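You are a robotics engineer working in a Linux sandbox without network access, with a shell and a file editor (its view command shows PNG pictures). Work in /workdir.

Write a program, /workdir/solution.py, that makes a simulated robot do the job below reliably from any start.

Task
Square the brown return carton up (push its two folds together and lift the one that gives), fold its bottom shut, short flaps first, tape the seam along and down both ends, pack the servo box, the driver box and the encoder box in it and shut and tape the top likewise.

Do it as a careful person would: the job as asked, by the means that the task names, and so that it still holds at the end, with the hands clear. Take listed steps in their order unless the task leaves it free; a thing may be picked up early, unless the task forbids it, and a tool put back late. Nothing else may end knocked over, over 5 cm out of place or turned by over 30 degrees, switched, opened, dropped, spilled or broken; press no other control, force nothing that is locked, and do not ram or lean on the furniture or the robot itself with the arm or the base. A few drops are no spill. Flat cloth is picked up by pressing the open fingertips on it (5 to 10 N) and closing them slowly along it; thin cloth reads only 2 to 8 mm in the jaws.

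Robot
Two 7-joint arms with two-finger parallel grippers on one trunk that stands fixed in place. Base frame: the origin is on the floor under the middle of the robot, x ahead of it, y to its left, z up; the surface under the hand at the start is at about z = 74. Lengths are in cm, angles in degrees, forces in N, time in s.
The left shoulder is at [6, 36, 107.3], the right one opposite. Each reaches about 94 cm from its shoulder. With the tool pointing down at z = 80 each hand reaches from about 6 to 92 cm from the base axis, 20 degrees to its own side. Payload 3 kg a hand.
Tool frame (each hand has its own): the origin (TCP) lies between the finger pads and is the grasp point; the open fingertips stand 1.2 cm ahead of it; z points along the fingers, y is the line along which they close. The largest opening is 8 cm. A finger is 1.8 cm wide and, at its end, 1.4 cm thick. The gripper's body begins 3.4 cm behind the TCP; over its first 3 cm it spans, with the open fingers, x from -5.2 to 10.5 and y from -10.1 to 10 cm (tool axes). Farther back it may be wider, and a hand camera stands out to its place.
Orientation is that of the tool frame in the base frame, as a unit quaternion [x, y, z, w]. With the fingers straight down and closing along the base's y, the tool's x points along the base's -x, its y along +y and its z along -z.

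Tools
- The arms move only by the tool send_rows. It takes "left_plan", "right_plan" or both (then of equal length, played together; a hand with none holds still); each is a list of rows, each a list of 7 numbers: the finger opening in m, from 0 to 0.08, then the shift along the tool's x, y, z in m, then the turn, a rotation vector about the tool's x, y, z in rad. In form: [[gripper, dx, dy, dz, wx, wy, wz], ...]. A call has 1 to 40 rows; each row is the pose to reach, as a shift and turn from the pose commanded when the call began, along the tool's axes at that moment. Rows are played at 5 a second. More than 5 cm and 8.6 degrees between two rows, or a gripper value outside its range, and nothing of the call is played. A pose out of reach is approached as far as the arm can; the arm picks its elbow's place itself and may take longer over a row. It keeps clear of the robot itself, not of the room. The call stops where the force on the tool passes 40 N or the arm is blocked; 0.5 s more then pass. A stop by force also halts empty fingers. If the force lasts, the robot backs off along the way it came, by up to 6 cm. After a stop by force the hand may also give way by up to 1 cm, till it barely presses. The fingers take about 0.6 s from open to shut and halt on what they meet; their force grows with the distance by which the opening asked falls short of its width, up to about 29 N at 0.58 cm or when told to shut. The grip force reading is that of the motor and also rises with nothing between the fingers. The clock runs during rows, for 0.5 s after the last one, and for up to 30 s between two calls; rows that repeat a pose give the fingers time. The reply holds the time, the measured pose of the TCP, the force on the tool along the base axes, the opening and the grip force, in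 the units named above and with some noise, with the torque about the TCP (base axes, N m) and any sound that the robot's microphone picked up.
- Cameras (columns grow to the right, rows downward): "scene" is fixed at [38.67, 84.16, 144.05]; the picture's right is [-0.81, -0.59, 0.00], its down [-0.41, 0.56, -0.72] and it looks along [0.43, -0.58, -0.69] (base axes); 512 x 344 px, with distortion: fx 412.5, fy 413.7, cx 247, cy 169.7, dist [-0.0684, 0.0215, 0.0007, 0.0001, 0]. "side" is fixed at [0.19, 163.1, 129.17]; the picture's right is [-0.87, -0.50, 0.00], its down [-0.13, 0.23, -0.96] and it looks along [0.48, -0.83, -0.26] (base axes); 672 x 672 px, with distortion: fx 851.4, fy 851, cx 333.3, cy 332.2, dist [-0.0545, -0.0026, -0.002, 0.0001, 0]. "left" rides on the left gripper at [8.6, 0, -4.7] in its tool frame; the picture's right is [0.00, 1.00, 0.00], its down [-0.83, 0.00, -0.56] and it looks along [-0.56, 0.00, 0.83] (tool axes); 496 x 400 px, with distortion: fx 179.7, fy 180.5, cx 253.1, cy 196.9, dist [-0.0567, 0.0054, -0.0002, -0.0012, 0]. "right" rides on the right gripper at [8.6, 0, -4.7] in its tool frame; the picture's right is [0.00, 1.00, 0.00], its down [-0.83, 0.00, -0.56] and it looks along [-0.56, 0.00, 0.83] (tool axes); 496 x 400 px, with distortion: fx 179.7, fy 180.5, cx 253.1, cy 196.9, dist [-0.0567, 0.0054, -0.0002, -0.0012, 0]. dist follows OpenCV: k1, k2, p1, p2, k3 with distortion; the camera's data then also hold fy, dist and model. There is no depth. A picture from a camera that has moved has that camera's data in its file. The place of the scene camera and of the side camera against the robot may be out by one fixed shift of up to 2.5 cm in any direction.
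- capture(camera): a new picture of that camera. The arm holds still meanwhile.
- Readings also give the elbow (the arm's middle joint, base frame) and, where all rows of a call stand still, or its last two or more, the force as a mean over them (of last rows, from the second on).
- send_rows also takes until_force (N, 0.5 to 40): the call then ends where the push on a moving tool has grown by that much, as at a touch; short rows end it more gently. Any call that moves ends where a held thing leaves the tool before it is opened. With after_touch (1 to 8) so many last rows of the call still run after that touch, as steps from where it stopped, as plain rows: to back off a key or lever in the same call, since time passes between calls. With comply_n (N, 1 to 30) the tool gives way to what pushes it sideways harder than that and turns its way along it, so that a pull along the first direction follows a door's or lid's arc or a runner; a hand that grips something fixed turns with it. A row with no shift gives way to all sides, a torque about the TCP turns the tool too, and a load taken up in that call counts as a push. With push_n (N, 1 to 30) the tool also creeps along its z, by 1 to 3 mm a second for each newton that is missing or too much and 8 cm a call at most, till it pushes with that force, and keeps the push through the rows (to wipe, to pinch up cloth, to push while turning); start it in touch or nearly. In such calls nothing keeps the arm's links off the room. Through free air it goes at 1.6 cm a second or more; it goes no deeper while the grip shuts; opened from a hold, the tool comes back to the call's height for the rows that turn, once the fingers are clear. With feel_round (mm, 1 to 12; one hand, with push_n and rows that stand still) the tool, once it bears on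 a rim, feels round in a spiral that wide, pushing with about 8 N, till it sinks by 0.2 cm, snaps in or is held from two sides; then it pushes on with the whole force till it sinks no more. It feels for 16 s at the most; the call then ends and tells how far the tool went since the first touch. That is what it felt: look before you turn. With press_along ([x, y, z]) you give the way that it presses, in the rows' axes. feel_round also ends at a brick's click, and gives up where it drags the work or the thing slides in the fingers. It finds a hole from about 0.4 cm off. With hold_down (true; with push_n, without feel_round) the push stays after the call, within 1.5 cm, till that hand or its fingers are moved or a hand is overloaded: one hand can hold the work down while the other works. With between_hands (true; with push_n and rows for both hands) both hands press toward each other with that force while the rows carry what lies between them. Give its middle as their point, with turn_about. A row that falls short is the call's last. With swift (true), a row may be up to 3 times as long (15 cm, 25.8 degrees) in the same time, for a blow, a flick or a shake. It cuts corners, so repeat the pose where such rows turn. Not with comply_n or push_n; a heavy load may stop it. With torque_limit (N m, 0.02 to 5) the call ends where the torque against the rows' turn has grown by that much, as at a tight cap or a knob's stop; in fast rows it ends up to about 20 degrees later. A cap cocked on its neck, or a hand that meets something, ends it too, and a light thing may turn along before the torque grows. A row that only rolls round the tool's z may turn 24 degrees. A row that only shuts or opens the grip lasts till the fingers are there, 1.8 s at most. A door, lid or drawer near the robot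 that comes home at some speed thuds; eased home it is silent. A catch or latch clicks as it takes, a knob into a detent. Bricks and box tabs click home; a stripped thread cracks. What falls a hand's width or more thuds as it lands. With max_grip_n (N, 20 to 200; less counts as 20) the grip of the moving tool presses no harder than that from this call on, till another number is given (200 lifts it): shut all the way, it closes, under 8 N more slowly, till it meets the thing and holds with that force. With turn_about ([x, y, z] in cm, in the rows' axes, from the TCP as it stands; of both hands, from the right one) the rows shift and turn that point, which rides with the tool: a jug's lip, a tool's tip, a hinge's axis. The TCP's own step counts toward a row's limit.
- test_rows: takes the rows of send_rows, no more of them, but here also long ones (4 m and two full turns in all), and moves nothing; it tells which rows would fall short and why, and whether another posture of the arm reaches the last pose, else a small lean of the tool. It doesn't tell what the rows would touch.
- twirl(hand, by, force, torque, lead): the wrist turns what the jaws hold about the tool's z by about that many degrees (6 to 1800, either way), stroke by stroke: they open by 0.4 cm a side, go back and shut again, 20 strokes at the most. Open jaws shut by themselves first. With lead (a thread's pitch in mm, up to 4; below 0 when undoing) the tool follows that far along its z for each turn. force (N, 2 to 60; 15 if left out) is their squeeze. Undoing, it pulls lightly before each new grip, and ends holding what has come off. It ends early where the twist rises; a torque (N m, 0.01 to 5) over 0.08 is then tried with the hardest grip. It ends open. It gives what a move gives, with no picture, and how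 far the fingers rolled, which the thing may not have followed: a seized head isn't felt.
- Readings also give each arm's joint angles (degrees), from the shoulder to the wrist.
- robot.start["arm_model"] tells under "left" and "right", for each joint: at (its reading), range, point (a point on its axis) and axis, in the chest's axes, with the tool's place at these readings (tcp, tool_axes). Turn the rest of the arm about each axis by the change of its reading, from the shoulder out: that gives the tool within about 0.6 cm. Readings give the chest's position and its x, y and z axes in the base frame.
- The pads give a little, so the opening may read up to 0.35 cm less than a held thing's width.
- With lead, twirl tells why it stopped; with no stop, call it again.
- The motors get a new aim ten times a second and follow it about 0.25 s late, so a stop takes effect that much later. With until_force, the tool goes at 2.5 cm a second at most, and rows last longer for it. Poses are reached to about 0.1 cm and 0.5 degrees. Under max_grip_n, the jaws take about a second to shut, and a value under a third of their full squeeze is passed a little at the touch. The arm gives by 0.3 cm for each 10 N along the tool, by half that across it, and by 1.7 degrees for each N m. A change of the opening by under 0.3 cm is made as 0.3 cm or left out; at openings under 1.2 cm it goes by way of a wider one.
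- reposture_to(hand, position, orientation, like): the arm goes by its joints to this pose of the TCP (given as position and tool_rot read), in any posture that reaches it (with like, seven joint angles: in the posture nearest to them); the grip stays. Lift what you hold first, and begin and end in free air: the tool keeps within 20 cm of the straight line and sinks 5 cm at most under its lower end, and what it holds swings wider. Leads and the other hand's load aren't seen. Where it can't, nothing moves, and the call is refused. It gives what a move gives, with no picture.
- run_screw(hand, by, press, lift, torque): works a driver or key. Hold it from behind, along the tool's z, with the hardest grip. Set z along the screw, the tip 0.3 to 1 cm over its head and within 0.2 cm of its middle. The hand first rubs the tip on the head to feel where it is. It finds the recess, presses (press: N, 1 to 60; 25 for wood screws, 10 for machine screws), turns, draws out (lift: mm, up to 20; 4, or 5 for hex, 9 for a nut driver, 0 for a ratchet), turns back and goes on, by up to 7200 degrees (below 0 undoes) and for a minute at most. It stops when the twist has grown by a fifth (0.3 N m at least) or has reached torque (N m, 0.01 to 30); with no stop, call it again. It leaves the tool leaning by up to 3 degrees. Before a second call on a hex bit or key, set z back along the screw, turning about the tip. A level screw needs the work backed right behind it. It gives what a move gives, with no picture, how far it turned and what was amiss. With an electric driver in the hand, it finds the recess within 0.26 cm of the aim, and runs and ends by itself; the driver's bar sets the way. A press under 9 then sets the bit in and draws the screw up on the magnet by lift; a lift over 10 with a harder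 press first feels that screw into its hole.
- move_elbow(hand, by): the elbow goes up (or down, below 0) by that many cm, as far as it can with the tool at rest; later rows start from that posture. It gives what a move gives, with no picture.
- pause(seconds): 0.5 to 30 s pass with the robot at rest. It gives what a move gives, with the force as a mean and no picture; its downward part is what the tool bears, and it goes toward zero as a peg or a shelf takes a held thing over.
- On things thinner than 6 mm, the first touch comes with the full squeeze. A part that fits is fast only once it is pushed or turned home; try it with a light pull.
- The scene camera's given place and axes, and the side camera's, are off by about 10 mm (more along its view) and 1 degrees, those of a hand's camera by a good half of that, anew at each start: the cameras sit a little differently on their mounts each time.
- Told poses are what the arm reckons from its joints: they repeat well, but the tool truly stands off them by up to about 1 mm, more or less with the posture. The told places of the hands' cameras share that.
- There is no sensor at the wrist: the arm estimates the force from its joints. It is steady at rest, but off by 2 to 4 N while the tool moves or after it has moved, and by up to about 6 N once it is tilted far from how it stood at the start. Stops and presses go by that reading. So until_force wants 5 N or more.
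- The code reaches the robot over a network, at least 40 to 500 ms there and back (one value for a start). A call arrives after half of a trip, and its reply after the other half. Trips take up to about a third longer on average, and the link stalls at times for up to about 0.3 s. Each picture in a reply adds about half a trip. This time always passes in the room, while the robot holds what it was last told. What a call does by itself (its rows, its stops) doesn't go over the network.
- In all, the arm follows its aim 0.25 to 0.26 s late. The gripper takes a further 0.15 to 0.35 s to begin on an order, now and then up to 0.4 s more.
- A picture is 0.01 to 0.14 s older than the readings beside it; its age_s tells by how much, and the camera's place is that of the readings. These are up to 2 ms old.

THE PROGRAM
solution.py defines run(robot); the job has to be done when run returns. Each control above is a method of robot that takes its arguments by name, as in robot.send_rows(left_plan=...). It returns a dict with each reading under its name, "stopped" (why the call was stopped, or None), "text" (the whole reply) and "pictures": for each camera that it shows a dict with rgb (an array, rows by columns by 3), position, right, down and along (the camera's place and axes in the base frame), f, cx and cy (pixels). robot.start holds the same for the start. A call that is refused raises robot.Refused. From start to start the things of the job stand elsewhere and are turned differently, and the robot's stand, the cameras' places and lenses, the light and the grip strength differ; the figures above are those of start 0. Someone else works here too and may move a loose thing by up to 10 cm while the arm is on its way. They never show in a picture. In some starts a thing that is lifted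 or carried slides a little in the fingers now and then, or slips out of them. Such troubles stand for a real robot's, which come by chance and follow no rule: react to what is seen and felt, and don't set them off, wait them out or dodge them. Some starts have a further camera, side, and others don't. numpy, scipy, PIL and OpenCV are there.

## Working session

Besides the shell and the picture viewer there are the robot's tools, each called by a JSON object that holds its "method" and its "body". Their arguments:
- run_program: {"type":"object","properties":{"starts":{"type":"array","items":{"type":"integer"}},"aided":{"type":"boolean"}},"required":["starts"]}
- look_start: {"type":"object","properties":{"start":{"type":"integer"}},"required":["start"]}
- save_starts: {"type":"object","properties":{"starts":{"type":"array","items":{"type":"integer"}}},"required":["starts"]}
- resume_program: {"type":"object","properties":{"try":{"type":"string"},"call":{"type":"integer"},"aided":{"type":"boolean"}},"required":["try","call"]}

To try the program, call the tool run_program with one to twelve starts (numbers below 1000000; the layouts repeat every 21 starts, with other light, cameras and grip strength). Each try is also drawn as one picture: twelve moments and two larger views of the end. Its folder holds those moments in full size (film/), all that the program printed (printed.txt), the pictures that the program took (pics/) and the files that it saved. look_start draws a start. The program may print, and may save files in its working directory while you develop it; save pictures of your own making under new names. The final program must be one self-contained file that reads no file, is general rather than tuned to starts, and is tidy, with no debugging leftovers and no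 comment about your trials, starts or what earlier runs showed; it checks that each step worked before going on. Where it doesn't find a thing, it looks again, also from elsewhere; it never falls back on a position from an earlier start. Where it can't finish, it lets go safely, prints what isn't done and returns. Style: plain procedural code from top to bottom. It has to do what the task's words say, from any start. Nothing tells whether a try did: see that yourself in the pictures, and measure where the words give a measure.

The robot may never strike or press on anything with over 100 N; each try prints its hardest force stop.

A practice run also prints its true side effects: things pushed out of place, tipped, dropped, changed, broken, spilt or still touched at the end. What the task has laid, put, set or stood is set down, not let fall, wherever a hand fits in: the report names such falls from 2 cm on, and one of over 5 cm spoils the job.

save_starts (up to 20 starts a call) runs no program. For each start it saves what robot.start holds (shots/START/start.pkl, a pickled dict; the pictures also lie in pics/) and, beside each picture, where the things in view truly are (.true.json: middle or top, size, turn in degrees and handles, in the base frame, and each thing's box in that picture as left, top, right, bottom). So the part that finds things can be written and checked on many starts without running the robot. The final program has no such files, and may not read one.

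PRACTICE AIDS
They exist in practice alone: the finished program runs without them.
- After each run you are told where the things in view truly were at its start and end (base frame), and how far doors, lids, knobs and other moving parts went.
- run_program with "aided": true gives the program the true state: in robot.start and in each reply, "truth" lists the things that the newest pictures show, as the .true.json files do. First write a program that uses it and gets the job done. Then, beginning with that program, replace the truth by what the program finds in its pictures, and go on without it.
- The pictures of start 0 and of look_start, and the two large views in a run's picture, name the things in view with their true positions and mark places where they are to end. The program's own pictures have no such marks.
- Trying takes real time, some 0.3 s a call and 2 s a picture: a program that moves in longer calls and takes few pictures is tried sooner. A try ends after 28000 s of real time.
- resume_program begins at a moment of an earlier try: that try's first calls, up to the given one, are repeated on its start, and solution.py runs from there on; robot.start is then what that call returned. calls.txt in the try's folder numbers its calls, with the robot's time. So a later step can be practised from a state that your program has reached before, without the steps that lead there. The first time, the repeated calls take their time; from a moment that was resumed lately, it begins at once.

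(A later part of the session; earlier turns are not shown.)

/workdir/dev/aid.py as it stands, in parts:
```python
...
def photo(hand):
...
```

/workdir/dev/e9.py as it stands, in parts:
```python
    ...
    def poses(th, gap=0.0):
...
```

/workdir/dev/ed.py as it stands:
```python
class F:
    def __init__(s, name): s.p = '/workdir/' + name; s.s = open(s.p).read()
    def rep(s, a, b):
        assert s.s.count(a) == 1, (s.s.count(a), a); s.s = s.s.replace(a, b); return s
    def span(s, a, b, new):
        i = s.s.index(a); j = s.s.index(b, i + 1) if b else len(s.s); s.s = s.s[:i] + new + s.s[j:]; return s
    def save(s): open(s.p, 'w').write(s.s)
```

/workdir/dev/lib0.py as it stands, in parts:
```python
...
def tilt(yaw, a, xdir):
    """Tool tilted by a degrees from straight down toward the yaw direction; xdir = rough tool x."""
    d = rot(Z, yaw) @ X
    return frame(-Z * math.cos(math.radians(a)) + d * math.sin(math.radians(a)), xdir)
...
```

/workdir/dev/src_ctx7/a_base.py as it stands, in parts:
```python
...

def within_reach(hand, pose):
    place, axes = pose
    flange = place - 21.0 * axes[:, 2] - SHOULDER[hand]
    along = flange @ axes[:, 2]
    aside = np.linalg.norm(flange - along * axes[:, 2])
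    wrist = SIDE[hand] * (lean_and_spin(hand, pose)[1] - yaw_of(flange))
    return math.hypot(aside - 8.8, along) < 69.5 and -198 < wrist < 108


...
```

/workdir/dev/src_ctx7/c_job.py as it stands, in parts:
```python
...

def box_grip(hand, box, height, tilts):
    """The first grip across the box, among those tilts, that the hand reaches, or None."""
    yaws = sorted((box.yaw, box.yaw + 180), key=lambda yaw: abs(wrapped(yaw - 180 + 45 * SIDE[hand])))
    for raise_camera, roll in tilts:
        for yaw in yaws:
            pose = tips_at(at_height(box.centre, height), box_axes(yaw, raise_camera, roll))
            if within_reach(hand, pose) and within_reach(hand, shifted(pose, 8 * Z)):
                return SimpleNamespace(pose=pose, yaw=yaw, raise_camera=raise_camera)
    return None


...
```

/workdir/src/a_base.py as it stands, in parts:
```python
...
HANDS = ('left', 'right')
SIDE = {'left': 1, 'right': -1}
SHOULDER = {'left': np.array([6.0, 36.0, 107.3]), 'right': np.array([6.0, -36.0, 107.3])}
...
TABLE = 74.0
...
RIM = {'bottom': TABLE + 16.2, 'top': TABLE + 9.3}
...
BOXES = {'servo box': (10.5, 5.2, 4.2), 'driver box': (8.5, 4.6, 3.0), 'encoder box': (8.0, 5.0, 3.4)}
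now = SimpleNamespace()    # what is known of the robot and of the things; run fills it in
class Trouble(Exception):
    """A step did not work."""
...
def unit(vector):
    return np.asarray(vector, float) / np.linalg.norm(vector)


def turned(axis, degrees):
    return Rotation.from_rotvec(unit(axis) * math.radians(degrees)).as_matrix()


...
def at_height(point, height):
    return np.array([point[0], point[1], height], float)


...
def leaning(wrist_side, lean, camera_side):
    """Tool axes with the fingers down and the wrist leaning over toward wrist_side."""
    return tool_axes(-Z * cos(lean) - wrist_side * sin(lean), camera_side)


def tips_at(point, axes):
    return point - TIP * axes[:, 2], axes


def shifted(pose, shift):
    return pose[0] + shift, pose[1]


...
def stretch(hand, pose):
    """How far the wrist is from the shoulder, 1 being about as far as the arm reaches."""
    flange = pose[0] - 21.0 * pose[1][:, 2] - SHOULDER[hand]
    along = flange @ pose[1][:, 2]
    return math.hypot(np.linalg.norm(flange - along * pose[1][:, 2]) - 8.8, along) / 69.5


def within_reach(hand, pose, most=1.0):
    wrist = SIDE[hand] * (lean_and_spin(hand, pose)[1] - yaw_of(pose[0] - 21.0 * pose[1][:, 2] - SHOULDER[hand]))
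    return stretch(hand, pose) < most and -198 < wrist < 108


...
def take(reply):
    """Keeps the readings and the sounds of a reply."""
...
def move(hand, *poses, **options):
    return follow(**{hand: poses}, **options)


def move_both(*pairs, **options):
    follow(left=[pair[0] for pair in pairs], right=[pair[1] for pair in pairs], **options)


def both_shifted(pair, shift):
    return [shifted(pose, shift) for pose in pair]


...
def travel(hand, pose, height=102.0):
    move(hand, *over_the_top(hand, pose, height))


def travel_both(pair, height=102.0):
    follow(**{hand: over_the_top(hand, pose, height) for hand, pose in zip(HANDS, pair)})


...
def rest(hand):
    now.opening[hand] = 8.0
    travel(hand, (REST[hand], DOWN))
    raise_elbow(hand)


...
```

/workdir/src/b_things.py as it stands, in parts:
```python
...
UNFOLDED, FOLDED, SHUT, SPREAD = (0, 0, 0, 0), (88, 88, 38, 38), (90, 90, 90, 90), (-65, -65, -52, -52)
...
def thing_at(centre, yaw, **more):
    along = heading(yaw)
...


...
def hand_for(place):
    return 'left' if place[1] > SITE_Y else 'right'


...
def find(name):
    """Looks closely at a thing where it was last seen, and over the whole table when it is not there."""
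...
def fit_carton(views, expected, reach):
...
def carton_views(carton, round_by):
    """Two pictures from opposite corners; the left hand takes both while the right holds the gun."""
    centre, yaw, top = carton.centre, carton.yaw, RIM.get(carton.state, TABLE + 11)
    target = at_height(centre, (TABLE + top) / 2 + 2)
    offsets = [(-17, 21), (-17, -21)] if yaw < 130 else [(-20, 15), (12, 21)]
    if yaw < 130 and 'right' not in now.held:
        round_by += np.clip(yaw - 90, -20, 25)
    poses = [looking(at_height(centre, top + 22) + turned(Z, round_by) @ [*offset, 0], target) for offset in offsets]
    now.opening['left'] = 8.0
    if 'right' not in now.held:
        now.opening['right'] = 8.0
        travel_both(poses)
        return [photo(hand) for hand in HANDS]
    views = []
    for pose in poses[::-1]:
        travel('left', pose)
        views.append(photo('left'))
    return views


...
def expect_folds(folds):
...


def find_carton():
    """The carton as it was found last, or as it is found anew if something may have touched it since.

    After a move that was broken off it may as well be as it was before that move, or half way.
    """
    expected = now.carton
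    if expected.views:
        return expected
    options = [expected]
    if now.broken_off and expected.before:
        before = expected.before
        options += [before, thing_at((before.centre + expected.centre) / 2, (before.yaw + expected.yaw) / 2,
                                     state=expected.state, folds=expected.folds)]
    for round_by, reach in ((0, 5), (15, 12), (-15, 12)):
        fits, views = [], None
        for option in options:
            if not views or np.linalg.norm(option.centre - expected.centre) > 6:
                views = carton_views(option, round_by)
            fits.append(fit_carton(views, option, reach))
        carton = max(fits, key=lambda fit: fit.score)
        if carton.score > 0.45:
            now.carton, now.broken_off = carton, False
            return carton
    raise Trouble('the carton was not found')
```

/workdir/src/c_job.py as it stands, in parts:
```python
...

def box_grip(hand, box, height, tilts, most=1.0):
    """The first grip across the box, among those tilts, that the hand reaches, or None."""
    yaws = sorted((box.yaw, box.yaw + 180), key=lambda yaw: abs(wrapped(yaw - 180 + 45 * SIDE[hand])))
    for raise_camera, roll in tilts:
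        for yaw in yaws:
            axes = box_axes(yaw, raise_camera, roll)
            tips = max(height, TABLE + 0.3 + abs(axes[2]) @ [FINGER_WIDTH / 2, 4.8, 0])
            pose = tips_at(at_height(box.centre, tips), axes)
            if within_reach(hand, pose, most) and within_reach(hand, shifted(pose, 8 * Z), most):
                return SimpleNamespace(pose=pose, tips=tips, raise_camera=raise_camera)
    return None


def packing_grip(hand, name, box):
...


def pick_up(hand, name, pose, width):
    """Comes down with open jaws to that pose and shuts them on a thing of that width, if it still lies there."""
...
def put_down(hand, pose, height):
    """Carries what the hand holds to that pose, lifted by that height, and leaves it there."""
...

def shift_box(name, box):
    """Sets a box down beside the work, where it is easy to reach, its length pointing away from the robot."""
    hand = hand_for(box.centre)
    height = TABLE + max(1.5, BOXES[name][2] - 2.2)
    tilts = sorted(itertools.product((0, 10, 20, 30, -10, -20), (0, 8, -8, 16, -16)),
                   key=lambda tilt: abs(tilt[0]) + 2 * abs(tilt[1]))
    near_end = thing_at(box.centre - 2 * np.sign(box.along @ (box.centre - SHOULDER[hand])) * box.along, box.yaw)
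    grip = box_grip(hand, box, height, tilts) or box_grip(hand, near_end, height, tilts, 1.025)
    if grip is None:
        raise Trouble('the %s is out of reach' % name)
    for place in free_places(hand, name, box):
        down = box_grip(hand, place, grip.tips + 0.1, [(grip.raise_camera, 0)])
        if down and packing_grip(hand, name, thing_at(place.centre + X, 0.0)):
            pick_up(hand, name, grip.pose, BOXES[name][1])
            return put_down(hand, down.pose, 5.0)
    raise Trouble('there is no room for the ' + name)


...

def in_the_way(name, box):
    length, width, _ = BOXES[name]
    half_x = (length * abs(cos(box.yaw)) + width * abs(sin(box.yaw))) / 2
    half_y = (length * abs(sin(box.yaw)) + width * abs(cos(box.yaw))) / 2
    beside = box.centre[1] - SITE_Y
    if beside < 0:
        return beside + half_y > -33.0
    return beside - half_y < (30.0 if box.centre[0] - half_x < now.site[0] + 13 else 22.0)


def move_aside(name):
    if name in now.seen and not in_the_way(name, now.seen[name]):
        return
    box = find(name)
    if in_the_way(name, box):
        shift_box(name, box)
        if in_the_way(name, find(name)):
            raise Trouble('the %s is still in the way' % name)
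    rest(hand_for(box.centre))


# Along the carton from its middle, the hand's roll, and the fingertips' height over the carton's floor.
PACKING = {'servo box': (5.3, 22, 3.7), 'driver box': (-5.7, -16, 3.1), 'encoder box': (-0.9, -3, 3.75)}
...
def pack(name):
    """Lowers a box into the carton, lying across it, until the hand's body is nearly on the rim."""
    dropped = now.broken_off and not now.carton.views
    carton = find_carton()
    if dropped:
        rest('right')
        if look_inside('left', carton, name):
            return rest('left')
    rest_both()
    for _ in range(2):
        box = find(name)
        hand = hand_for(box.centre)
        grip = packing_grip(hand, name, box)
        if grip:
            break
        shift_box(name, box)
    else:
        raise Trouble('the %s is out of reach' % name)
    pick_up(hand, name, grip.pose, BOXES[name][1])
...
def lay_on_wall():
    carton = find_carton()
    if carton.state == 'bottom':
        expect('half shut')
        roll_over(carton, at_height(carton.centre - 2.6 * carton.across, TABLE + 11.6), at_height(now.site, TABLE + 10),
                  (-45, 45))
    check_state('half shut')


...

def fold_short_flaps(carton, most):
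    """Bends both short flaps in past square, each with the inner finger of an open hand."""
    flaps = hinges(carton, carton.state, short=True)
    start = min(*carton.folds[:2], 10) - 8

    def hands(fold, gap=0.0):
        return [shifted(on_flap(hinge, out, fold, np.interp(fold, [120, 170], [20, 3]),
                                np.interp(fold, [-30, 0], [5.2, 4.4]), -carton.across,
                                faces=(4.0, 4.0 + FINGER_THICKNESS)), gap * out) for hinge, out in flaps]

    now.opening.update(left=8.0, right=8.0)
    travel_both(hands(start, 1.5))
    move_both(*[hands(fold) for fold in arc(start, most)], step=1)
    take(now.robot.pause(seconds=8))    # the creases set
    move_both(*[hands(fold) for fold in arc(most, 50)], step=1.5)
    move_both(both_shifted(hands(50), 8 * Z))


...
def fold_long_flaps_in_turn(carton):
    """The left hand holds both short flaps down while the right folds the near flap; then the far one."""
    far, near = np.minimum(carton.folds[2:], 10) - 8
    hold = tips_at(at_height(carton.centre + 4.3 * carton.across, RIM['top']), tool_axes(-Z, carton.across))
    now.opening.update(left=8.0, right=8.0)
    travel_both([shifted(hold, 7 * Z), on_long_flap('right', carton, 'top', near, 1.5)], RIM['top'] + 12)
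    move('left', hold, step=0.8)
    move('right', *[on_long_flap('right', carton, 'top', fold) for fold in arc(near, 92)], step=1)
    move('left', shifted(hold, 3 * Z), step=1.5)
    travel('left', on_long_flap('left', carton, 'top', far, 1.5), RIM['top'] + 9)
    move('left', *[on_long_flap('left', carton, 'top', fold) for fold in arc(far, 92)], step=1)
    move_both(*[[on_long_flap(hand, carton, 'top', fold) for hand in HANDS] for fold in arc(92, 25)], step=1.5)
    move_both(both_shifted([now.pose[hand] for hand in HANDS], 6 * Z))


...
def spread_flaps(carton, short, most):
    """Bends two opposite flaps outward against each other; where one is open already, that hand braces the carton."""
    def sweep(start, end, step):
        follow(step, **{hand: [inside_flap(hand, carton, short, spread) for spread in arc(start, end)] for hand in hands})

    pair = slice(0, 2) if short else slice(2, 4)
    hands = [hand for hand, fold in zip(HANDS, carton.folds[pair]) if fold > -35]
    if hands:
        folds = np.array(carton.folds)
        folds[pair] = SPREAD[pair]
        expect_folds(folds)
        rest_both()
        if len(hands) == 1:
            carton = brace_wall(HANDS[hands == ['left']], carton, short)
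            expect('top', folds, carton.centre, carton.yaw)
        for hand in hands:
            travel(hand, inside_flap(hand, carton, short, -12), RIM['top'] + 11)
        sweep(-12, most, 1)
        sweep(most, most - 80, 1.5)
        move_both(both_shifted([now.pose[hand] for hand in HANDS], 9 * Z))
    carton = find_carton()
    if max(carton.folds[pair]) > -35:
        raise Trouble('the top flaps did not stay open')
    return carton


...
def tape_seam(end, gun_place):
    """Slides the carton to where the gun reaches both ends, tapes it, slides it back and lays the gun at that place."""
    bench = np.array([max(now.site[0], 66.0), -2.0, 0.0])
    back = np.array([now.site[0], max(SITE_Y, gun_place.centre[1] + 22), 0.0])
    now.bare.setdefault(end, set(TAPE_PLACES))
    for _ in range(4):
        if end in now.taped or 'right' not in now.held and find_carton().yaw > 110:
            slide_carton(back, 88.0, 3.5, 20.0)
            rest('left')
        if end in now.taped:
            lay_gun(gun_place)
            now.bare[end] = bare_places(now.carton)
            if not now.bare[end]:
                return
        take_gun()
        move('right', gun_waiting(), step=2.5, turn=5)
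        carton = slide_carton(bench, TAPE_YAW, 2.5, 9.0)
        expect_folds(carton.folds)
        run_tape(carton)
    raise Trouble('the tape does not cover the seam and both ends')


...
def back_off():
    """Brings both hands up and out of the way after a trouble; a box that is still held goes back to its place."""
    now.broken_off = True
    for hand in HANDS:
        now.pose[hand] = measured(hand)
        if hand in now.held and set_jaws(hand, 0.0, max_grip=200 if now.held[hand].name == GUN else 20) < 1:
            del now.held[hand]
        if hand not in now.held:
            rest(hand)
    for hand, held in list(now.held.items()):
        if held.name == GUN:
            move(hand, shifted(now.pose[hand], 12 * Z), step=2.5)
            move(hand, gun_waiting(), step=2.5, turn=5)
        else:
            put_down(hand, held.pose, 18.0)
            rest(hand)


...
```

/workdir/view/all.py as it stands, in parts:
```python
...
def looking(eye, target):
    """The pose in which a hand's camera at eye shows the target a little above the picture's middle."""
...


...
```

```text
truly, at the start (base frame, cm): brown return carton middle [65.7, 34.3, 74.2], turned -72.0 degrees; servo box middle [61.9, 66.1, 76.1], turned -133.0 degrees; brown return carton inside top [62.0, 33.1, 81.3], turned -72.0 degrees; driver box middle [83.2, 45.6, 75.5], turned -131.0 degrees; encoder box middle [65.7, -16.8, 75.7], turned 45.0 degrees; brown return carton left bottom flap middle [57.4, 34.8, 74.8], turned to 0.0 degrees (shut 90.0, open 0.0); red tape gun middle [71.7, 1.5, 76.9], turned -1.0 degrees; brown return carton front bottom flap middle [58.0, 31.8, 74.2], turned to 0.0 degrees (shut 90.0, open 0.0); brown return carton left wall middle [64.8, 37.2,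 74.8], turned to 2.0 degrees (shut 90.0, open 0.0); brown return carton right bottom flap middle [63.6, 15.8, 74.4], turned to -0.0 degrees (shut 90.0, open 0.0); brown return carton back bottom flap middle [62.3, 18.5, 75.1], turned to 0.0 degrees (shut 90.0, open 0.0); brown return carton right wall middle [71.0, 18.2, 74.4], turned to 2.0 degrees (shut 90.0, open 0.0); brown return carton left top flap middle [72.2, 39.6, 74.8], turned to 0.0 degrees (shut 90.0, open 0.0); brown return carton back wall middle [70.1, 21.0, 75.1], turned to 178.0 degrees (shut 90.0, open 0.0); brown return carton front top flap middle [73.5, 36.9, 74.2], turned to 0.0 degrees (shut 90.0, open 0.0); brown return carton back top flap middle [77.8, 23.6, 75.1], turned to 0.0 degrees (shut 90.0, open 0.0)
truly, at the end (base frame, cm): brown return carton middle [66.8, 5.5, 78.7], turned -8.0 degrees; servo box middle [59.4, -0.4, 76.8], turned -97.0 degrees; brown return carton inside top [65.9, -1.6, 74.8], turned -8.0 degrees; driver box middle [71.9, -1.6, 76.2], turned -97.0 degrees; encoder box middle [66.7, -1.1, 76.1], turned -96.0 degrees; red tape gun middle [70.2, -22.4, 103.7], turned 0.0 degrees; brown return carton back top flap middle [65.6, -6.2, 85.8], turned to 46.2 degrees (shut 90.0, open 0.0); brown return carton left top flap middle [59.5, -0.7, 83.1], turned to 87.7 degrees (shut 90.0, open 0.0); brown return carton front top flap middle [66.5, 3.0, 85.8], turned to 46.1 degrees (shut 90.0, open 0.0); brown return carton left wall middle [56.0, -0.3, 78.7], turned to 88.5 degrees (shut 90.0, open 0.0); brown return carton back wall middle [65.3, -8.8, 78.7], turned to 91.5 degrees (shut 90.0, open 0.0); brown return carton right top flap middle [72.6, -2.6, 83.1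], turned to 87.7 degrees (shut 90.0, open 0.0); brown return carton left bottom flap middle [59.5, -0.7, 74.6], turned to 89.8 degrees (shut 90.0, open 0.0); brown return carton back bottom flap middle [65.8, -5.2, 74.2], turned to 90.2 degrees (shut 90.0, open 0.0); brown return carton front bottom flap middle [66.4, 2.0, 74.2], turned to 90.2 degrees (shut 90.0, open 0.0); brown return carton right wall middle [76.2, -3.0, 78.7], turned to 88.5 degrees (shut 90.0, open 0.0)
truly, parts that move: brown return carton left bottom flap turns from 90 (shut) to 0 (open) degrees: 0 at the start, 0 to 157.7 on the way, 89.8 at the end; brown return carton front bottom flap turns from 90 (shut) to 0 (open) degrees: 0 at the start, 0 to 90.6 on the way, 90.2 at the end; brown return carton left wall turns from 90 (shut) to 0 (open) degrees: 2 at the start, 2 to 135 on the way, 88.5 at the end; brown return carton right bottom flap turns from 90 (shut) to 0 (open) degrees: -0 at the start, -0 to 160.1 on the way, 89.9 at the end; brown return carton back bottom flap turns from 90 (shut) to 0 (open) degrees: 0 at the start, 0 to 90.5 on the way, 90.2 at the end; brown return carton right wall turns from 90 (shut) to 0 (open) degrees: 2 at the start, 2 to 135 on the way, 88.5 at the end; brown return carton left top flap turns from 90 (shut) to 0 (open) degrees: 0 at the start, -137.1 to 122.9 on the way, 87.7 at the end; brown return carton back wall turns from 90 (shut) to 0 (open) degrees: 178 at the start, 45 to 178 on the way, 91.5 at the end
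While 16: 347 stopped in row 8 (right hand): the held thing left the tool; the comma
While 16: 378 the left hand fell short of its place
While 16: 393 the left hand fell short of its place
END 16 RuntimeError('the left hand fell short of its place')

start 125: the program ran to its end; ended at 1137 s after 441 calls; force stops 0; side effects: none; picture: runs/079_start125/film.png
truly, at the start (base frame, cm): brown return carton middle [76.1, 34.1, 74.2], turned 141.0 degrees; servo box middle [76.7, 67.7, 76.1], turned 133.0 degrees; brown return carton inside top [78.6, 37.2, 81.3], turned 141.0 degrees; driver box middle [62.9, 64.1, 75.5], turned -41.0 degrees; encoder box middle [61.5, -13.4, 75.7], turned -143.0 degrees; brown return carton right top flap middle [58.0, 38.8, 74.4], turned to -0.0 degrees (shut 90.0, open 0.0); brown return carton right wall middle [62.9, 44.9, 74.4], turned to 2.0 degrees (shut 90.0, open 0.0); brown return carton back top flap middle [60.1, 36.6, 75.1], turned to 0.0 degrees (shut 90.0, open 0.0); brown return carton back wall middle [65.2, 42.9, 75.1], turned to 178.0 degrees (shut 90.0, open 0.0); brown return carton right bottom flap middle [67.8, 50.9, 74.4], turned to -0.0 degrees (shut 90.0, open 0.0); brown return carton back bottom flap middle [70.4, 49.3, 75.1], turned to 0.0 degrees (shut 90.0, open 0.0); red tape gun middle [76.4, 7.3, 76.9], turned 22.0 degrees; brown return carton front top flap middle [71.0, 27.8, 74.2], turned to 0.0 degrees (shut 90.0, open 0.0); brown return carton left top flap middle [73.6, 26.2, 74.8], turned to 0.0 degrees (shut 90.0, open 0.0); brown return carton left wall middle [78.4, 32.2, 74.8], turned to 2.0 degrees (shut 90.0, open 0.0); brown return carton front bottom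 flap middle [81.2, 40.4, 74.2], turned to 0.0 degrees (shut 90.0, open 0.0)
truly, at the end (base frame, cm): brown return carton middle [70.5, 28.7, 78.7], turned -92.0 degrees; servo box middle [64.0, 35.3, 76.8], turned 178.0 degrees; brown return carton inside top [63.3, 29.0, 74.8], turned -92.0 degrees; driver box middle [63.4, 22.5, 76.2], turned 176.0 degrees; encoder box middle [63.7, 27.9, 76.2], turned -2.0 degrees; brown return carton left top flap middle [63.6, 35.6, 82.9], turned to 90.0 degrees (shut 90.0, open 0.0); brown return carton back top flap middle [59.7, 29.0, 83.3], turned to 90.3 degrees (shut 90.0, open 0.0); brown return carton left wall middle [63.7, 39.1, 78.7], turned to 89.2 degrees (shut 90.0, open 0.0); brown return carton front top flap middle [66.9, 28.9, 83.3], turned to 90.3 degrees (shut 90.0, open 0.0); brown return carton back wall middle [56.1, 29.2, 78.7], turned to 90.8 degrees (shut 90.0, open 0.0); brown return carton right top flap middle [63.0, 22.3, 82.9], turned to 90.0 degrees (shut 90.0, open 0.0); brown return carton left bottom flap middle [63.6, 35.6, 74.5], turned to 89.7 degrees (shut 90.0, open 0.0); brown return carton back bottom flap middle [59.7, 29.0, 74.2], turned to 90.0 degrees (shut 90.0, open 0.0); brown return carton front bottom flap middle [66.9, 28.9, 74.2], turned to 90.0 degrees (shut 90.0, open 0.0); brown return carton right wall middle [62.8, 18.8, 78.7], turned to 89.2 degrees (shut 90.0, open 0.0)
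truly, parts that move: brown return carton right top flap turns from 90 (shut) to 0 (open) degrees: -0 at the start, -138.3 to 125.6 on the way, 90 at the end; brown return carton right wall turns from 90 (shut) to 0 (open) degrees: 2 at the start, 2 to 135 on the way, 89.2 at the end; brown return carton back top flap turns from 90 (shut) to 0 (open) degrees: 0 at the start, -102.1 to 90.3 on the way, 90.3 at the end; brown return carton back wall turns from 90 (shut) to 0 (open) degrees: 178 at the start, 45 to 178 on the way, 90.8 at the end; brown return carton right bottom flap turns from 90 (shut) to 0 (open) degrees: -0 at the start, -0 to 155.9 on the way, 89.7 at the end; brown return carton back bottom flap turns from 90 (shut) to 0 (open) degrees: 0 at the start, 0 to 90.6 on the way, 90 at the end; brown return carton front top flap turns from 90 (shut) to 0 (open) degrees: 0 at the start, -97.2 to 90.3 on the way, 90.3 at the end; brown return carton left top flap turns from 90 (shut) to 0 (open) degrees: 0 at the start, -136.6 to 122.8 on the way, 90 at the end
DONE

start 126: the program ran to its end; ended at 1160 s after 460 calls; force stops 0; side effects: none; picture: runs/079_start126/film.png
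truly, at the start (base frame, cm): brown return carton middle [72.8, 29.0, 74.2], turned -94.0 degrees; servo box middle [73.6, 58.6, 76.1], turned 101.0 degrees; brown return carton inside top [68.8, 29.3, 81.3], turned -94.0 degrees; driver box middle [85.3, 44.8, 75.5], turned 25.0 degrees; encoder box middle [78.9, -17.8, 75.7], turned -143.0 degrees; brown return carton left bottom flap middle [65.3, 32.6, 74.8], turned to 0.0 degrees (shut 90.0, open 0.0); brown return carton front bottom flap middle [64.7, 29.6, 74.2], turned to 0.0 degrees (shut 90.0, open 0.0); brown return carton back bottom flap middle [63.7, 15.7, 75.1], turned to 0.0 degrees (shut 90.0, open 0.0); brown return carton right bottom flap middle [63.8, 12.6, 74.4], turned to -0.0 degrees (shut 90.0, open 0.0); brown return carton left wall middle [73.0, 32.0, 74.8], turned to 2.0 degrees (shut 90.0, open 0.0); brown return carton back wall middle [71.8, 15.1, 75.1], turned to 178.0 degrees (shut 90.0, open 0.0)
truly, at the end (base frame, cm): brown return carton middle [75.2, 21.1, 78.7], turned -92.0 degrees; servo box middle [68.4, 27.5, 76.8], turned -2.0 degrees; brown return carton inside top [68.0, 21.4, 74.8], turned -92.0 degrees; driver box middle [67.2, 15.1, 76.2], turned -3.0 degrees; encoder box middle [67.7, 20.6, 76.2], turned -2.0 degrees; brown return carton left top flap middle [68.3, 27.8, 82.9], turned to 90.0 degrees (shut 90.0, open 0.0); brown return carton left wall middle [68.4, 31.4, 78.7], turned to 88.4 degrees (shut 90.0, open 0.0); brown return carton back top flap middle [64.4, 21.2, 83.3], turned to 90.3 degrees (shut 90.0, open 0.0); brown return carton front top flap middle [71.6, 21.3, 83.3], turned to 90.3 degrees (shut 90.0, open 0.0); brown return carton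 back wall middle [60.8, 21.3, 78.7], turned to 91.6 degrees (shut 90.0, open 0.0); brown return carton left bottom flap middle [68.3, 27.8, 74.5], turned to 89.7 degrees (shut 90.0, open 0.0); brown return carton right top flap middle [67.7, 14.6, 82.9], turned to 90.0 degrees (shut 90.0, open 0.0); brown return carton back bottom flap middle [64.4, 21.2, 74.2], turned to 90.0 degrees (shut 90.0, open 0.0); brown return carton right wall middle [67.6, 11.0, 78.7], turned to 88.4 degrees (shut 90.0, open 0.0); brown return carton front bottom flap middle [71.6, 21.3, 74.2], turned to 90.0 degrees (shut 90.0, open 0.0)
truly, parts that move: brown return carton left bottom flap turns from 90 (shut) to 0 (open) degrees: 0 at the start, 0 to 156.2 on the way, 89.7 at the end; brown return carton front bottom flap turns from 90 (shut) to 0 (open) degrees: 0 at the start, 0 to 90.6 on the way, 90 at the end; brown return carton back bottom flap turns from 90 (shut) to 0 (open) degrees: 0 at the start, 0 to 90.6 on the way, 90 at the end; brown return carton right bottom flap turns from 90 (shut) to 0 (open) degrees: -0 at the start, -0 to 159.5 on the way, 89.7 at the end; brown return carton left wall turns from 90 (shut) to 0 (open) degrees: 2 at the start, 2 to 135 on the way, 88.4 at the end; brown return carton back wall turns from 90 (shut) to 0 (open) degrees: 178 at the start, 45 to 178 on the way, 91.6 at the end; brown return carton left top flap turns from 90 (shut) to 0 (open) degrees: 0 at the start, -133.6 to 122.9 on the way, 90 at the end; brown return carton front top flap turns from 90 (shut) to 0 (open) degrees: 0 at the start, -97.5 to 90.4 on the way, 90.3 at the end
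While 2: 27 the driver box has been moved
While 11: 276 the left hand fell short of its place
DONE
```

```bash
cd /workdir; dev/sm 079
```

```text
079_start115 17 t=1129  slide 0.2 slides 4 grip 34.1
079_start116 17 t=1090 bot49 slide 0.3 slides 5 grip 38.5
079_start117 17 t=1089 bot33 slide 0.4 slides 5 grip 33.5
  E@8   carton bottom [62.53 20.48] 109 sh-3 s0.33 [] err [-2.09 -0.34] -11.5 true [94, 93, 90, 90]
079_start118 17 t=1116 ptap63 bot51 top52 slide 0.1 slides 4 grip 42.6
  T@11 call 229: 11 229 the left hand fell short of its place
079_start119 12 t=641 bot52 pser3 slide 0.3 slides 2 grip 21.8
  T@11 call 245: 11 245 the left hand fell short of its place
  T@12 call 256: 12 257 the servo box has been moved
  T@12 call 268: 12 269 there is no room for the servo box
  T@12 call 275: 12 276 there is no room for the servo box
  T@12 call 282: 12 283 there is no room for the servo box
  CRASH   File "solution.py", line 1676, in step |     if DEV.tries >= TRIES: raise RuntimeError(str(e)) |                            ^^^^^^^^^^^^^^^^^^^^^^^^^^ | RuntimeError: there is no room for the servo box | 
  CRASH   File "solution.py", line 1676, in step |     if DEV.tries >= TRIES: raise RuntimeError(str(e)) |                            ^^^^^^^^^^^^^^^^^^^^^^^^^^ | RuntimeError: there is no room for the servo box | 
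079_start120 17 t=1155 bot30 seam28 slide 0.3 slides 6 grip 43.4
  E@8   carton bottom [63.72 20.24] 109 sh-1 s0.30 [] err [-0.65 -0.38] -10.3 true [94, 93, 90, 90]
079_start121 17 t=1186  slide 0.3 slides 5 grip 29.2
079_start122 17 t=1128 ptap65 top27 slide 0.2 slides 4 grip 33.4
  E@15   carton top [58.64 18.52] 89 sh-1 s0.27 [-1 79 39 20] err [-10.27   3.9 ] 0.7 true [68, 74, -49, -14]
  T@15 call 345: 15 347 the long flaps did not stay in
079_start123 17 t=1151  slide 0.3 slides 6 grip 37.2
079_start124 16 t=944 bot50 top25 slide 0.9 slides 5 grip 24.6
  T@16 call 347: 16 347 stopped in row 8 (right hand): the held thing left the tool; the commanded pose is now the meas
  E@16   carton top [58.47 17.22] 90 sh4 s0.28 [ 85  87  36 -12] err [-7.51 18.85] -82.0 true [88, 88, 46, 46]
  T@16 call 378: 16 378 the left hand fell short of its place
  E@16   carton top [58.48 17.2 ] 90 sh5 s0.25 [76 87 33  8] err [-7.51 18.84] -81.9 true [88, 88, 46, 46]
  T@16 call 393: 16 393 the left hand fell short of its place
  E@16   carton top [58.5   9.25] 90 sh2 s0.25 [ 86  87  43 -12] err [-7.48 10.89] -81.8 true [88, 88, 46, 46]
  T@16 call 407: 16 407 the left hand fell short of its place
  CRASH   File "solution.py", line 1676, in step |     if DEV.tries >= TRIES: raise RuntimeError(str(e)) |                            ^^^^^^^^^^^^^^^^^^^^^^^^^^ | RuntimeError: the left hand fell short of its place | 
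  CRASH   File "solution.py", line 1676, in step |     if DEV.tries >= TRIES: raise RuntimeError(str(e)) |                            ^^^^^^^^^^^^^^^^^^^^^^^^^^ | RuntimeError: the left hand fell short of its place | 
079_start125 17 t=1136 ptap67 slide 0.3 slides 4 grip 30.0
079_start126 17 t=1160 pdri2 enc67 penc53 tap66 ptap65 bot52 slide 0.8 slides 4 grip 41.3
  T@2 call 26: 2 27 the driver box has been moved
  E@5   carton open [67.74 15.48] 89 sh-17 s0.56 [] err [-0.14  1.11] 0.3
  T@11 call 276: 11 276 the left hand fell short of its place
  E@13   found driver box [66.37 57.46] -179 s0.79 err [-0.63 -0.24] 0.7
```

```bash
cd /workdir; awk '/#### 11/,/#### 12/' runs/079_start118/log.txt | cut -c1-200 | sed -n '5,30p'; echo; awk '/#### 15/,/#### 16/' runs/079_start122/log.txt | cut -c1-200 | sed -n '6,36p'
```

```text
218 sweep:1259 L67.8,28.3,82.4 F-0,4,2 R67.6,2.5,82.5 F-1,-4,5 | C74.6,15.2,78.7_y-93_t90 ft=6 lt=-134 rt=-137  
219 sweep:1259 L67.7,28.8,87.0 F-1,-1,0 q-14,29,20 R67.5,1.9,87.0 F-1,-0,0 | C74.4,15.1,78.7_y-94_t90 lt=-71 rb=91 rt=-72  
220 spread_flaps:1275 L67.7,28.8,95.8 F-1,-1,-1 q-16,21,22 R67.5,1.9,95.9 F-2,1,-1 |   
221 carton_views:699 L56.9,28.9,104.2 F-2,0,-1 q-17,-10,22 R56.5,2.0,104.0 F0,-1,1 |   
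   carton top [67.37 15.35] 86 sh-0 s0.54 [-75 -69   8  -2] err [0.16 0.08] 0.3 true [-71, -72, 6, 0]
224 rest_both:240 L58.0,46.0,106.0 F-1,0,-0 R56.0,-18.0,106.0 F-1,1,2 |   
225 spread_flaps:1272 L72.2,19.5,90.5 F1,-0,-1 q-10,57,39 | fb=90  
226 spread_flaps:1272 R62.8,11.2,90.1 F-2,1,-0 |   
227 sweep:1259 L78.3,19.2,84.4 F6,-1,10 q-13,58,38 R56.5,11.7,84.1 F-7,-2,8 | C74.8,15.0,78.7_y-94_t90 bt=-101 ft=-98  
228 sweep:1259 L76.9,19.2,89.9 F0,-0,-0 q0,71,36 R57.9,11.5,89.3 F-1,1,1 | C75.0,14.9,78.7_y-95_t90 bt=-52 ft=-51  
229 spread_flaps:1275 L76.7,19.3,93.8 F0,-0,-0 q4,71,34 R57.9,11.4,95.4 F-2,3,1 |   
   >> left hand out of reach, approached as far as the arm can: row 2 (row 2: the arm is stretched; short by 2.0 cm and 0.0 degrees)
   limit? left [3.8, 70.9, 33.9, 26.0, -27.2, 106.4, -165.2]
TROUBLE 11 229 the left hand fell short of its place
230 rest:234 L57.9,46.0,106.0 F-2,-1,0 |   
231 rest:234 R56.0,-18.0,106.0 F-1,-0,1 |   
232 carton_views:699 L57.4,29.5,104.0 F-2,-0,0 R55.7,2.6,104.2 F-0,2,1 | fb=90  
   carton top [67.9  15.33] 86 sh-0 s0.66 [-69 -70 -48 -51] err [0.08 0.13] 1.0 true [-71, -72, -51, -52]
   carton top [67.95 15.19] 86 sh-2 s0.61 [-70 -71  -8 -52] err [ 0.14 -0.01] 1.0 true [-71, -72, -51, -52]
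   carton top [67.9  15.33] 86 sh-0 s0.66 [-69 -70 -48 -51] err [0.08 0.13] 1.0 true [-71, -72, -51, -52]
#### 12 opening its top t=635

328 fold_short_flaps:1181 | rt=131  
329 fold_short_flaps:1182 L63.7,27.4,85.3 F3,-1,0 R62.6,2.6,85.3 F2,-0,0 | lt=68 rt=74  
330 fold_short_flaps:1183 L63.7,27.4,93.3 F1,-3,1 R62.7,2.6,93.3 F1,-2,-1 |   
331 carton_views:699 L52.9,28.9,103.9 F1,-1,0 R51.6,2.0,104.1 F-0,0,-0 |   
   carton top [63.12 15.12] 88 sh-0 s0.69 [ 66  74 -47 -52] err [ 0.   -0.03] 0.5 true [68, 74, -49, -54]
334 fold_long_flaps_in_turn:1210 L67.4,14.9,91.6 F1,-2,-0 R48.1,15.8,85.3 F-1,-0,1 |   
   limit? right [56.8, 33.7, -2.0, 108.8, -72.1, 35.1, 118.7]
335 fold_long_flaps_in_turn:1211 L67.4,14.8,84.7 F0,-2,3 | lt=87 rt=86  
   limit? right [56.8, 33.7, -2.0, 108.8, -72.1, 35.1, 118.7]
336 fold_long_flaps_in_turn:1212 R59.8,15.3,85.0 F-3,0,2 q92,63,-54 | C75.7,14.8,78.7_y-92_t90 lt=86 [servo_69.2,20.6,76.8_y2_t0] [drive_68.8,8.8,76.2_y-2_t0] [encod_68.8,13.7,76.3_y178_t4]  
337 fold_long_flaps_in_turn:1213 L67.4,14.9,87.7 F1,-2,-0 | C76.0,14.7,78.7_y-92_t90 bt=-6 lt=68 rt=74 [servo_69.5,20.6,76.8_y2_t0] [drive_69.1,8.7,76.2_y-2_t0] [encod_69.1,13.7,76.3_y178_t4]  
338 fold_long_flaps_in_turn:1214 L78.8,14.5,86.5 F0,-2,4 | C76.1,14.7,78.7_y-92_t90 bt=-10 ft=-64 [drive_69.2,8.7,76.2_y-2_t0] [encod_69.2,13.7,76.3_y178_t4]  
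339 fold_long_flaps_in_turn:1215 L66.6,15.0,85.1 F3,-1,5 | bt=-11 ft=-49 lt=85 rt=85 [servo_69.6,20.6,76.8_y2_t0]  
340 fold_long_flaps_in_turn:1216 L69.4,14.8,89.1 F0,-1,-0 R56.5,15.4,88.5 F-0,0,-1 q94,52,-51 | bt=-14 lt=68 rt=74  
341 fold_long_flaps_in_turn:1217 L69.4,14.8,95.1 F1,-3,1 R56.5,15.5,94.5 F1,2,1 q96,45,-54 |   
342 carton_views:699 L52.9,29.1,104.1 F0,-0,1 R51.7,2.2,104.1 F0,0,0 q72,2,-33 |   
   carton top [58.64 18.52] 89 sh-1 s0.27 [-1 79 39 20] err [-10.27   3.9 ] 0.7 true [68, 74, -49, -14]
345 carton_views:699 L49.6,26.0,104.1 F1,-2,1 R55.5,-0.4,104.0 F-1,-0,-1 q66,6,-32 |   
   carton top [69.11 14.89] 87 sh-3 s0.59 [ 67  76 -47 -16] err [0.2  0.26] -1.2 true [68, 74, -49, -14]
TROUBLE 15 347 the long flaps did not stay in
348 rest:234 L58.0,46.0,105.9 F0,-3,3 |   
349 rest:234 R56.0,-18.1,106.1 F0,1,1 q58,-3,-38 |   
350 raise_elbow:225 L58.0,45.9,105.9 F0,-3,2 R56.0,-18.0,106.0 F-0,1,1 |   
351 fold_short_flaps:1179 L70.2,32.1,86.6 F-1,-1,1 R68.1,-2.4,86.6 F-0,1,0 | bb=90  
352 fold_short_flaps:1180 L69.8,26.4,81.6 F-1,-8,11 R68.4,3.0,81.2 F0,2,3 | fb=90 lt=123 rt=130  
353 fold_short_flaps:1181 | C76.2,14.7,78.7_y-92_t90 rt=131  
354 fold_short_flaps:1182 L69.9,27.2,85.4 F1,-2,-0 R68.3,2.5,85.3 F-1,-0,1 | lt=68 rt=74  
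355 fold_short_flaps:1183 L69.8,27.3,93.3 F1,-3,-0 R68.3,2.5,93.2 F0,-1,-2 |   
356 carton_views:699 L59.0,28.9,104.0 F0,-1,-0 R57.5,2.0,104.2 F-0,1,-0 |   
   carton top [69.1  14.72] 87 sh-1 s0.59 [ 67  75 -48 -15] err [0.08 0.1 ] -0.9 true [68, 74, -49, -14]
   carton top [69.1  14.72] 87 sh-1 s0.59 [ 67  75 -48 -15] err [0.08 0.1 ] -0.9 true [68, 74, -49, -14]
```

```bash
cd /workdir; awk '/#### 16/,0' runs/079_start124/log.txt | cut -c1-220 | sed 's/\[\(servo\|drive\|encod\)[^]]*\]//g' | sed -n '1,52p'
```

```text
#### 16 folding its top shut t=944
338 look_down:621 R79.7,-11.5,96.4 F0,0,1 |   
340 look_down:621 R78.1,-8.6,96.4 F-1,-0,0 |   
   found tape gun [81.4  -7.49] 0 s0.88 err [-0.    0.21] -0.7
342 pick_up:772 R77.1,-9.3,81.8 F1,-0,-0 o5.09 | fb=90  
   pre tape gun s0.75
344 pick_up:775 R77.1,-9.3,76.8 F0,1,0 o5.09 |   
345 pick_up:777 R77.1,-9.3,76.8 F1,1,0 o2.20 | sw16.4,0.0  
   grip right 24.6
346 take_gun:930 R77.1,-9.3,79.2 F0,1,-6 o2.20 | sw17.0,-0.0  
347 tape_seam:1463 R71.1,-17.4,92.7 F1,1,-1 o0.00 q40,28,-25 | lb=90 sw16.4,-0.9  stopped in row 8 (right hand): the held thing left the tool; the commanded pose is now the measured one
TROUBLE 16 347 stopped in row 8 (right hand): the held thing left the tool; the commanded pose is now the measured one
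348 rest:234 L58.0,46.0,106.0 F-3,0,-1 | fb=90  
349 back_off:1477 |   
   grip right 19.1
350 rest:234 R55.9,-18.0,106.0 F-1,1,0 q47,-3,-27 | lb=90 [red t_74.5,-17.8,76.9_y4_t0]  
351 raise_elbow:225 L58.0,46.0,106.0 F-2,2,0 R56.0,-18.0,106.0 F-0,0,1 |   
352 look_down:621 R79.7,-11.4,96.5 F0,1,-0 | fb=90  
354 look_down:621 R78.2,-8.7,96.2 F0,0,0 |   
356 look_down:621 R72.8,-20.6,96.2 F-0,1,1 | lb=90  
358 look_down:621 R71.2,-18.4,96.2 F-0,1,1 |   
   found tape gun [ 74.52 -17.59] 4 s0.89 err [0.02 0.21] 0.3
360 pick_up:772 R70.4,-19.8,82.0 F1,1,1 o5.09 | bb=90  
   pre tape gun s0.80
362 pick_up:775 R70.4,-19.7,77.0 F0,1,0 o5.09 |   
363 pick_up:777 R70.4,-19.7,77.0 F-3,1,4 o2.20 | sw16.3,-0.1  
   grip right 24.3
364 take_gun:930 R70.3,-19.7,79.4 F1,2,-5 o2.20 | sw16.7,-0.1  
365 tape_seam:1463 R66.0,-24.1,103.9 F0,2,-4 o2.20 | lb=90 sw18.9,-0.1  
366 press_flaps:1323 L63.3,22.6,90.1 F-2,1,-0 q-23,24,32 | fb=90 sw18.4,-0.1  
367 press_on:1312 L63.5,22.8,85.3 F-3,2,14 q-22,30,31 | bt=85 ft=82 lt=89 rt=90  
368 slide_carton:1354 L58.1,-0.4,85.0 F-4,6,12 q91,48,-49 | C66.8,5.5,78.7_y-8_t90 bt=89 ft=88 lt=90     
369 lift_off:1328 L58.1,-0.6,90.4 F-1,-0,0 q98,45,-59 | bt=46 ft=46 lt=88 rt=88 sw18.4,0.0  
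370 carton_views:703 L73.2,10.6,103.6 F-2,1,-0 q39,41,-34 | sw18.4,-0.0  
372 carton_views:703 L53.8,7.2,103.7 F-1,-0,0 q86,-6,-55 | bb=90 sw18.4,0.0  
   carton top [65.91 -1.51] 173 sh-3 s0.70 [88 88 42 47] err [-0.08  0.13] 0.6 true [88, 88, 46, 46]
374 carton_views:703 L52.1,0.9,104.1 F-1,0,1 q90,12,-49 | sw18.4,-0.1  
376 carton_views:703 L52.3,28.0,104.0 F-2,-0,1 q77,-48,-70 | rb=90  
   carton top [58.47 17.22] 90 sh4 s0.28 [ 85  87  36 -12] err [-7.51 18.85] -82.0 true [88, 88, 46, 46]
378 carton_views:703 L53.6,-4.0,103.9 F-2,0,-1 q94,23,-56 | fb=90  
   >> left hand out of reach, approached as far as the arm can: row 17 (row 17: the arm would meet the other arm; short by 1.2 cm and 3.0 degrees)
TROUBLE 16 378 the left hand fell short of its place
379 rest:234 L58.2,46.0,106.1 F-1,2,1 q81,-33,-82 | sw18.4,0.0  
380 raise_elbow:225 L58.0,46.0,106.0 F-3,2,-1 R66.0,-24.1,104.0 F0,1,-4 o2.20 |   
381 back_off:1477 |   
   grip right 23.8
382 back_off:1483 R66.0,-24.1,116.1 F-0,1,-5 o2.20 | sw19.0,-0.0  
383 back_off:1484 R66.0,-24.0,104.1 F1,2,-3 o2.20 | bb=90 fb=90 lb=90 lw=88 rb=90 sw18.5,0.0  
384 tape_seam:1463 | sw18.4,-0.0  
385 carton_views:703 L73.2,10.6,103.4 F-2,1,0 q0,38,23 | sw19.0,-0.0  
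387 carton_views:703 L53.8,7.2,103.6 F-0,1,-0 q10,-4,21 | rt=88  
   carton top [65.92 -1.49] 173 sh-3 s0.71 [88 88 43 47] err [-0.06  0.14] 0.6 true [88, 88, 46, 46]
```

```bash
cd /workdir; cat > /tmp/e.py <<'EOF'
exec(open('/workdir/dev/ed.py').read())
F('src/a_base.py').rep('def within_reach(hand, pose, most=1.0):', 'def within_reach(hand, pose):').rep("< most and", "< 1 and").save()
f = F('src/c_job.py')
f.rep('def box_grip(hand, box, height, tilts, most=1.0):', 'def box_grip(hand, box, height, tilts):')
f.rep('within_reach(hand, pose, most) and within_reach(hand, shifted(pose, 8 * Z), most)', 'within_reach(hand, pose) and within_reach(hand, shifted(pose, 8 * Z))')
f.span('def shift_box(', 'def in_the_way(', '''def drag_box(hand, name, box):
    """Draws a box that is too far to be gripped nearer, with the fingertips on its lid."""
    away = unit(at_height(box.centre - SHOULDER[hand], 0.0))
    near_edge = box.centre - (1.0 + 1.8 * (away @ box.along) ** 2) * away
    on_lid = tips_at(at_height(near_edge, TABLE + BOXES[name][2] + 0.6), leaning(-away, 45, away))
    if stretch(hand, on_lid) > 1.04:
        raise Trouble('the %s is out of reach' % name)
    now.opening[hand] = 1.5
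    travel(hand, shifted(on_lid, 1.2 * Z))
    if not move(hand, shifted(on_lid, -0.6 * Z), step=0.15, until_force=6):
        raise Trouble('the %s was not felt' % name)
    move(hand, shifted(now.pose[hand], -0.2 * Z), shifted(now.pose[hand], -0.2 * Z - 7 * away), step=0.8)
    now.seen[name] = thing_at(box.centre - 6 * away, box.yaw)


def shift_box(name, box):
    """Brings a box to a place beside the work where it is easy to reach, or nearer to one."""
    hand = hand_for(box.centre)
    tilts = sorted(itertools.product((0, 10, 20, 30, -10, -20), (0, 8, -8, 16, -16)),
                   key=lambda tilt: abs(tilt[0]) + 2 * abs(tilt[1]))
    grip = box_grip(hand, box, TABLE + max(1.5, BOXES[name][2] - 2.2), tilts)
    if grip is None:
        return drag_box(hand, name, box)
    for place in free_places(hand, name, box):
        down = box_grip(hand, place, grip.tips + 0.1, [(grip.raise_camera, 0)])
        if down and packing_grip(hand, name, thing_at(place.centre + X, place.yaw)):
            pick_up(hand, name, grip.pose, BOXES[name][1])
            return put_down(hand, down.pose, 5.0)
    raise Trouble('there is no room for the ' + name)


def free_places(hand, name, box):
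    """Places beside the work that are clear of the other boxes, the handiest first."""
    xs, ys = ((-1, 6, 13), range(58, 78, 3)) if hand == 'left' else ((-3, 9), [-18.5])
    others = [now.seen[other].centre for other in BOXES if other != name and other in now.seen]
    places = [thing_at([now.site[0] + x, y], yaw) for yaw in (0, 45 * SIDE[hand]) for x in xs for y in ys]
    places = [place for place in places if all(np.linalg.norm(place.centre - other) > 11.5 for other in others)]
    return sorted(places, key=lambda place: np.linalg.norm(place.centre - box.centre) + 3 * place.centre[0] + abs(place.yaw))


''')
f.span('def move_aside(', '# Along the carton', '''def move_aside(name):
    for _ in range(4):
        box = now.seen.get(name) or find(name)
        if not in_the_way(name, box):
            return rest(hand_for(box.centre))
        shift_box(name, find(name))
        find(name)
    raise Trouble('the %s is still in the way' % name)


''')
f.rep('''    dropped = now.broken_off and not now.carton.views
''', '''    dropped = now.broken_off
''')
f.rep('''    for _ in range(2):
        box = find(name)''', '''    for _ in range(4):
        box = find(name)''')
f.rep('''        move_both(both_shifted([now.pose[hand] for hand in HANDS], 9 * Z))
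''', '')
f.rep("def fold_short_flaps(carton, most):", "def fold_short_flaps(carton, most):")
f.rep("""    take(now.robot.pause(seconds=8))    # the creases set
""", """    if carton.state == 'bottom':
        take(now.robot.pause(seconds=8))    # the creases set
""")
f.rep("at_height(carton.centre + 4.3 * carton.across, RIM['top']), tool_axes", "at_height(carton.centre + 4.6 * carton.across, RIM['top'] - 0.6), tool_axes")
f.rep("""    move('left', shifted(hold, 3 * Z), step=1.5)
""", """    move('left', shifted(hold, 3.6 * Z), step=1.5)
""")
f.rep("travel_both([shifted(hold, 7 * Z),", "travel_both([shifted(hold, 7.6 * Z),")
f.rep("""    now.broken_off = True
""", """    now.broken_off = True
    if now.carton and now.carton.views:
        expect_folds(now.carton.folds)
""")
f.save()
f = F('src/b_things.py')
f.rep("""    poses = [looking(at_height(centre, top + 22) + turned(Z, round_by) @ [*offset, 0], target) for offset in offsets]
    now.opening['left'] = 8.0
    if 'right' not in now.held:
        now.opening['right'] = 8.0
        travel_both(poses)
        return [photo(hand) for hand in HANDS]
    views = []
    for pose in poses[::-1]:
        travel('left', pose)
""", """    eyes = [at_height(centre, top + 22) + turned(Z, round_by) @ [*offset, 0] for offset in offsets]
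    now.opening['left'] = 8.0
    if 'right' not in now.held:
        now.opening['right'] = 8.0
        travel_both([looking(eye, target) for eye in eyes])
        return [photo(hand) for hand in HANDS]
    views = []
    for eye in eyes[::-1]:
        travel('left', looking(np.maximum(eye, -3.0), target))    # not too near the gun
""")
f.rep("""            fits.append(fit_carton(views, option, reach))
""", """            fits.append(fit_carton(views, option, reach))
            if fits[-1].score > 0.65:
                break
""")
f.save()
EOF
python3 /tmp/e.py; grep -n 'TROUBLE' runs/079_start119/log.txt | head -3; cat > dev/x1.py <<'EOF'
def experiment():
    now.seen['servo box'] = thing_at([91, 64], 24)
    now.carton.folds = SPREAD
    pack('servo box')
EOF
dev/gx 12 079_start119 dev/x1.py
```

```text
230:TROUBLE 11 245 the left hand fell short of its place
244:TROUBLE 12 257 the servo box has been moved
254:TROUBLE 12 269 there is no room for the servo box
resume at call 250
```

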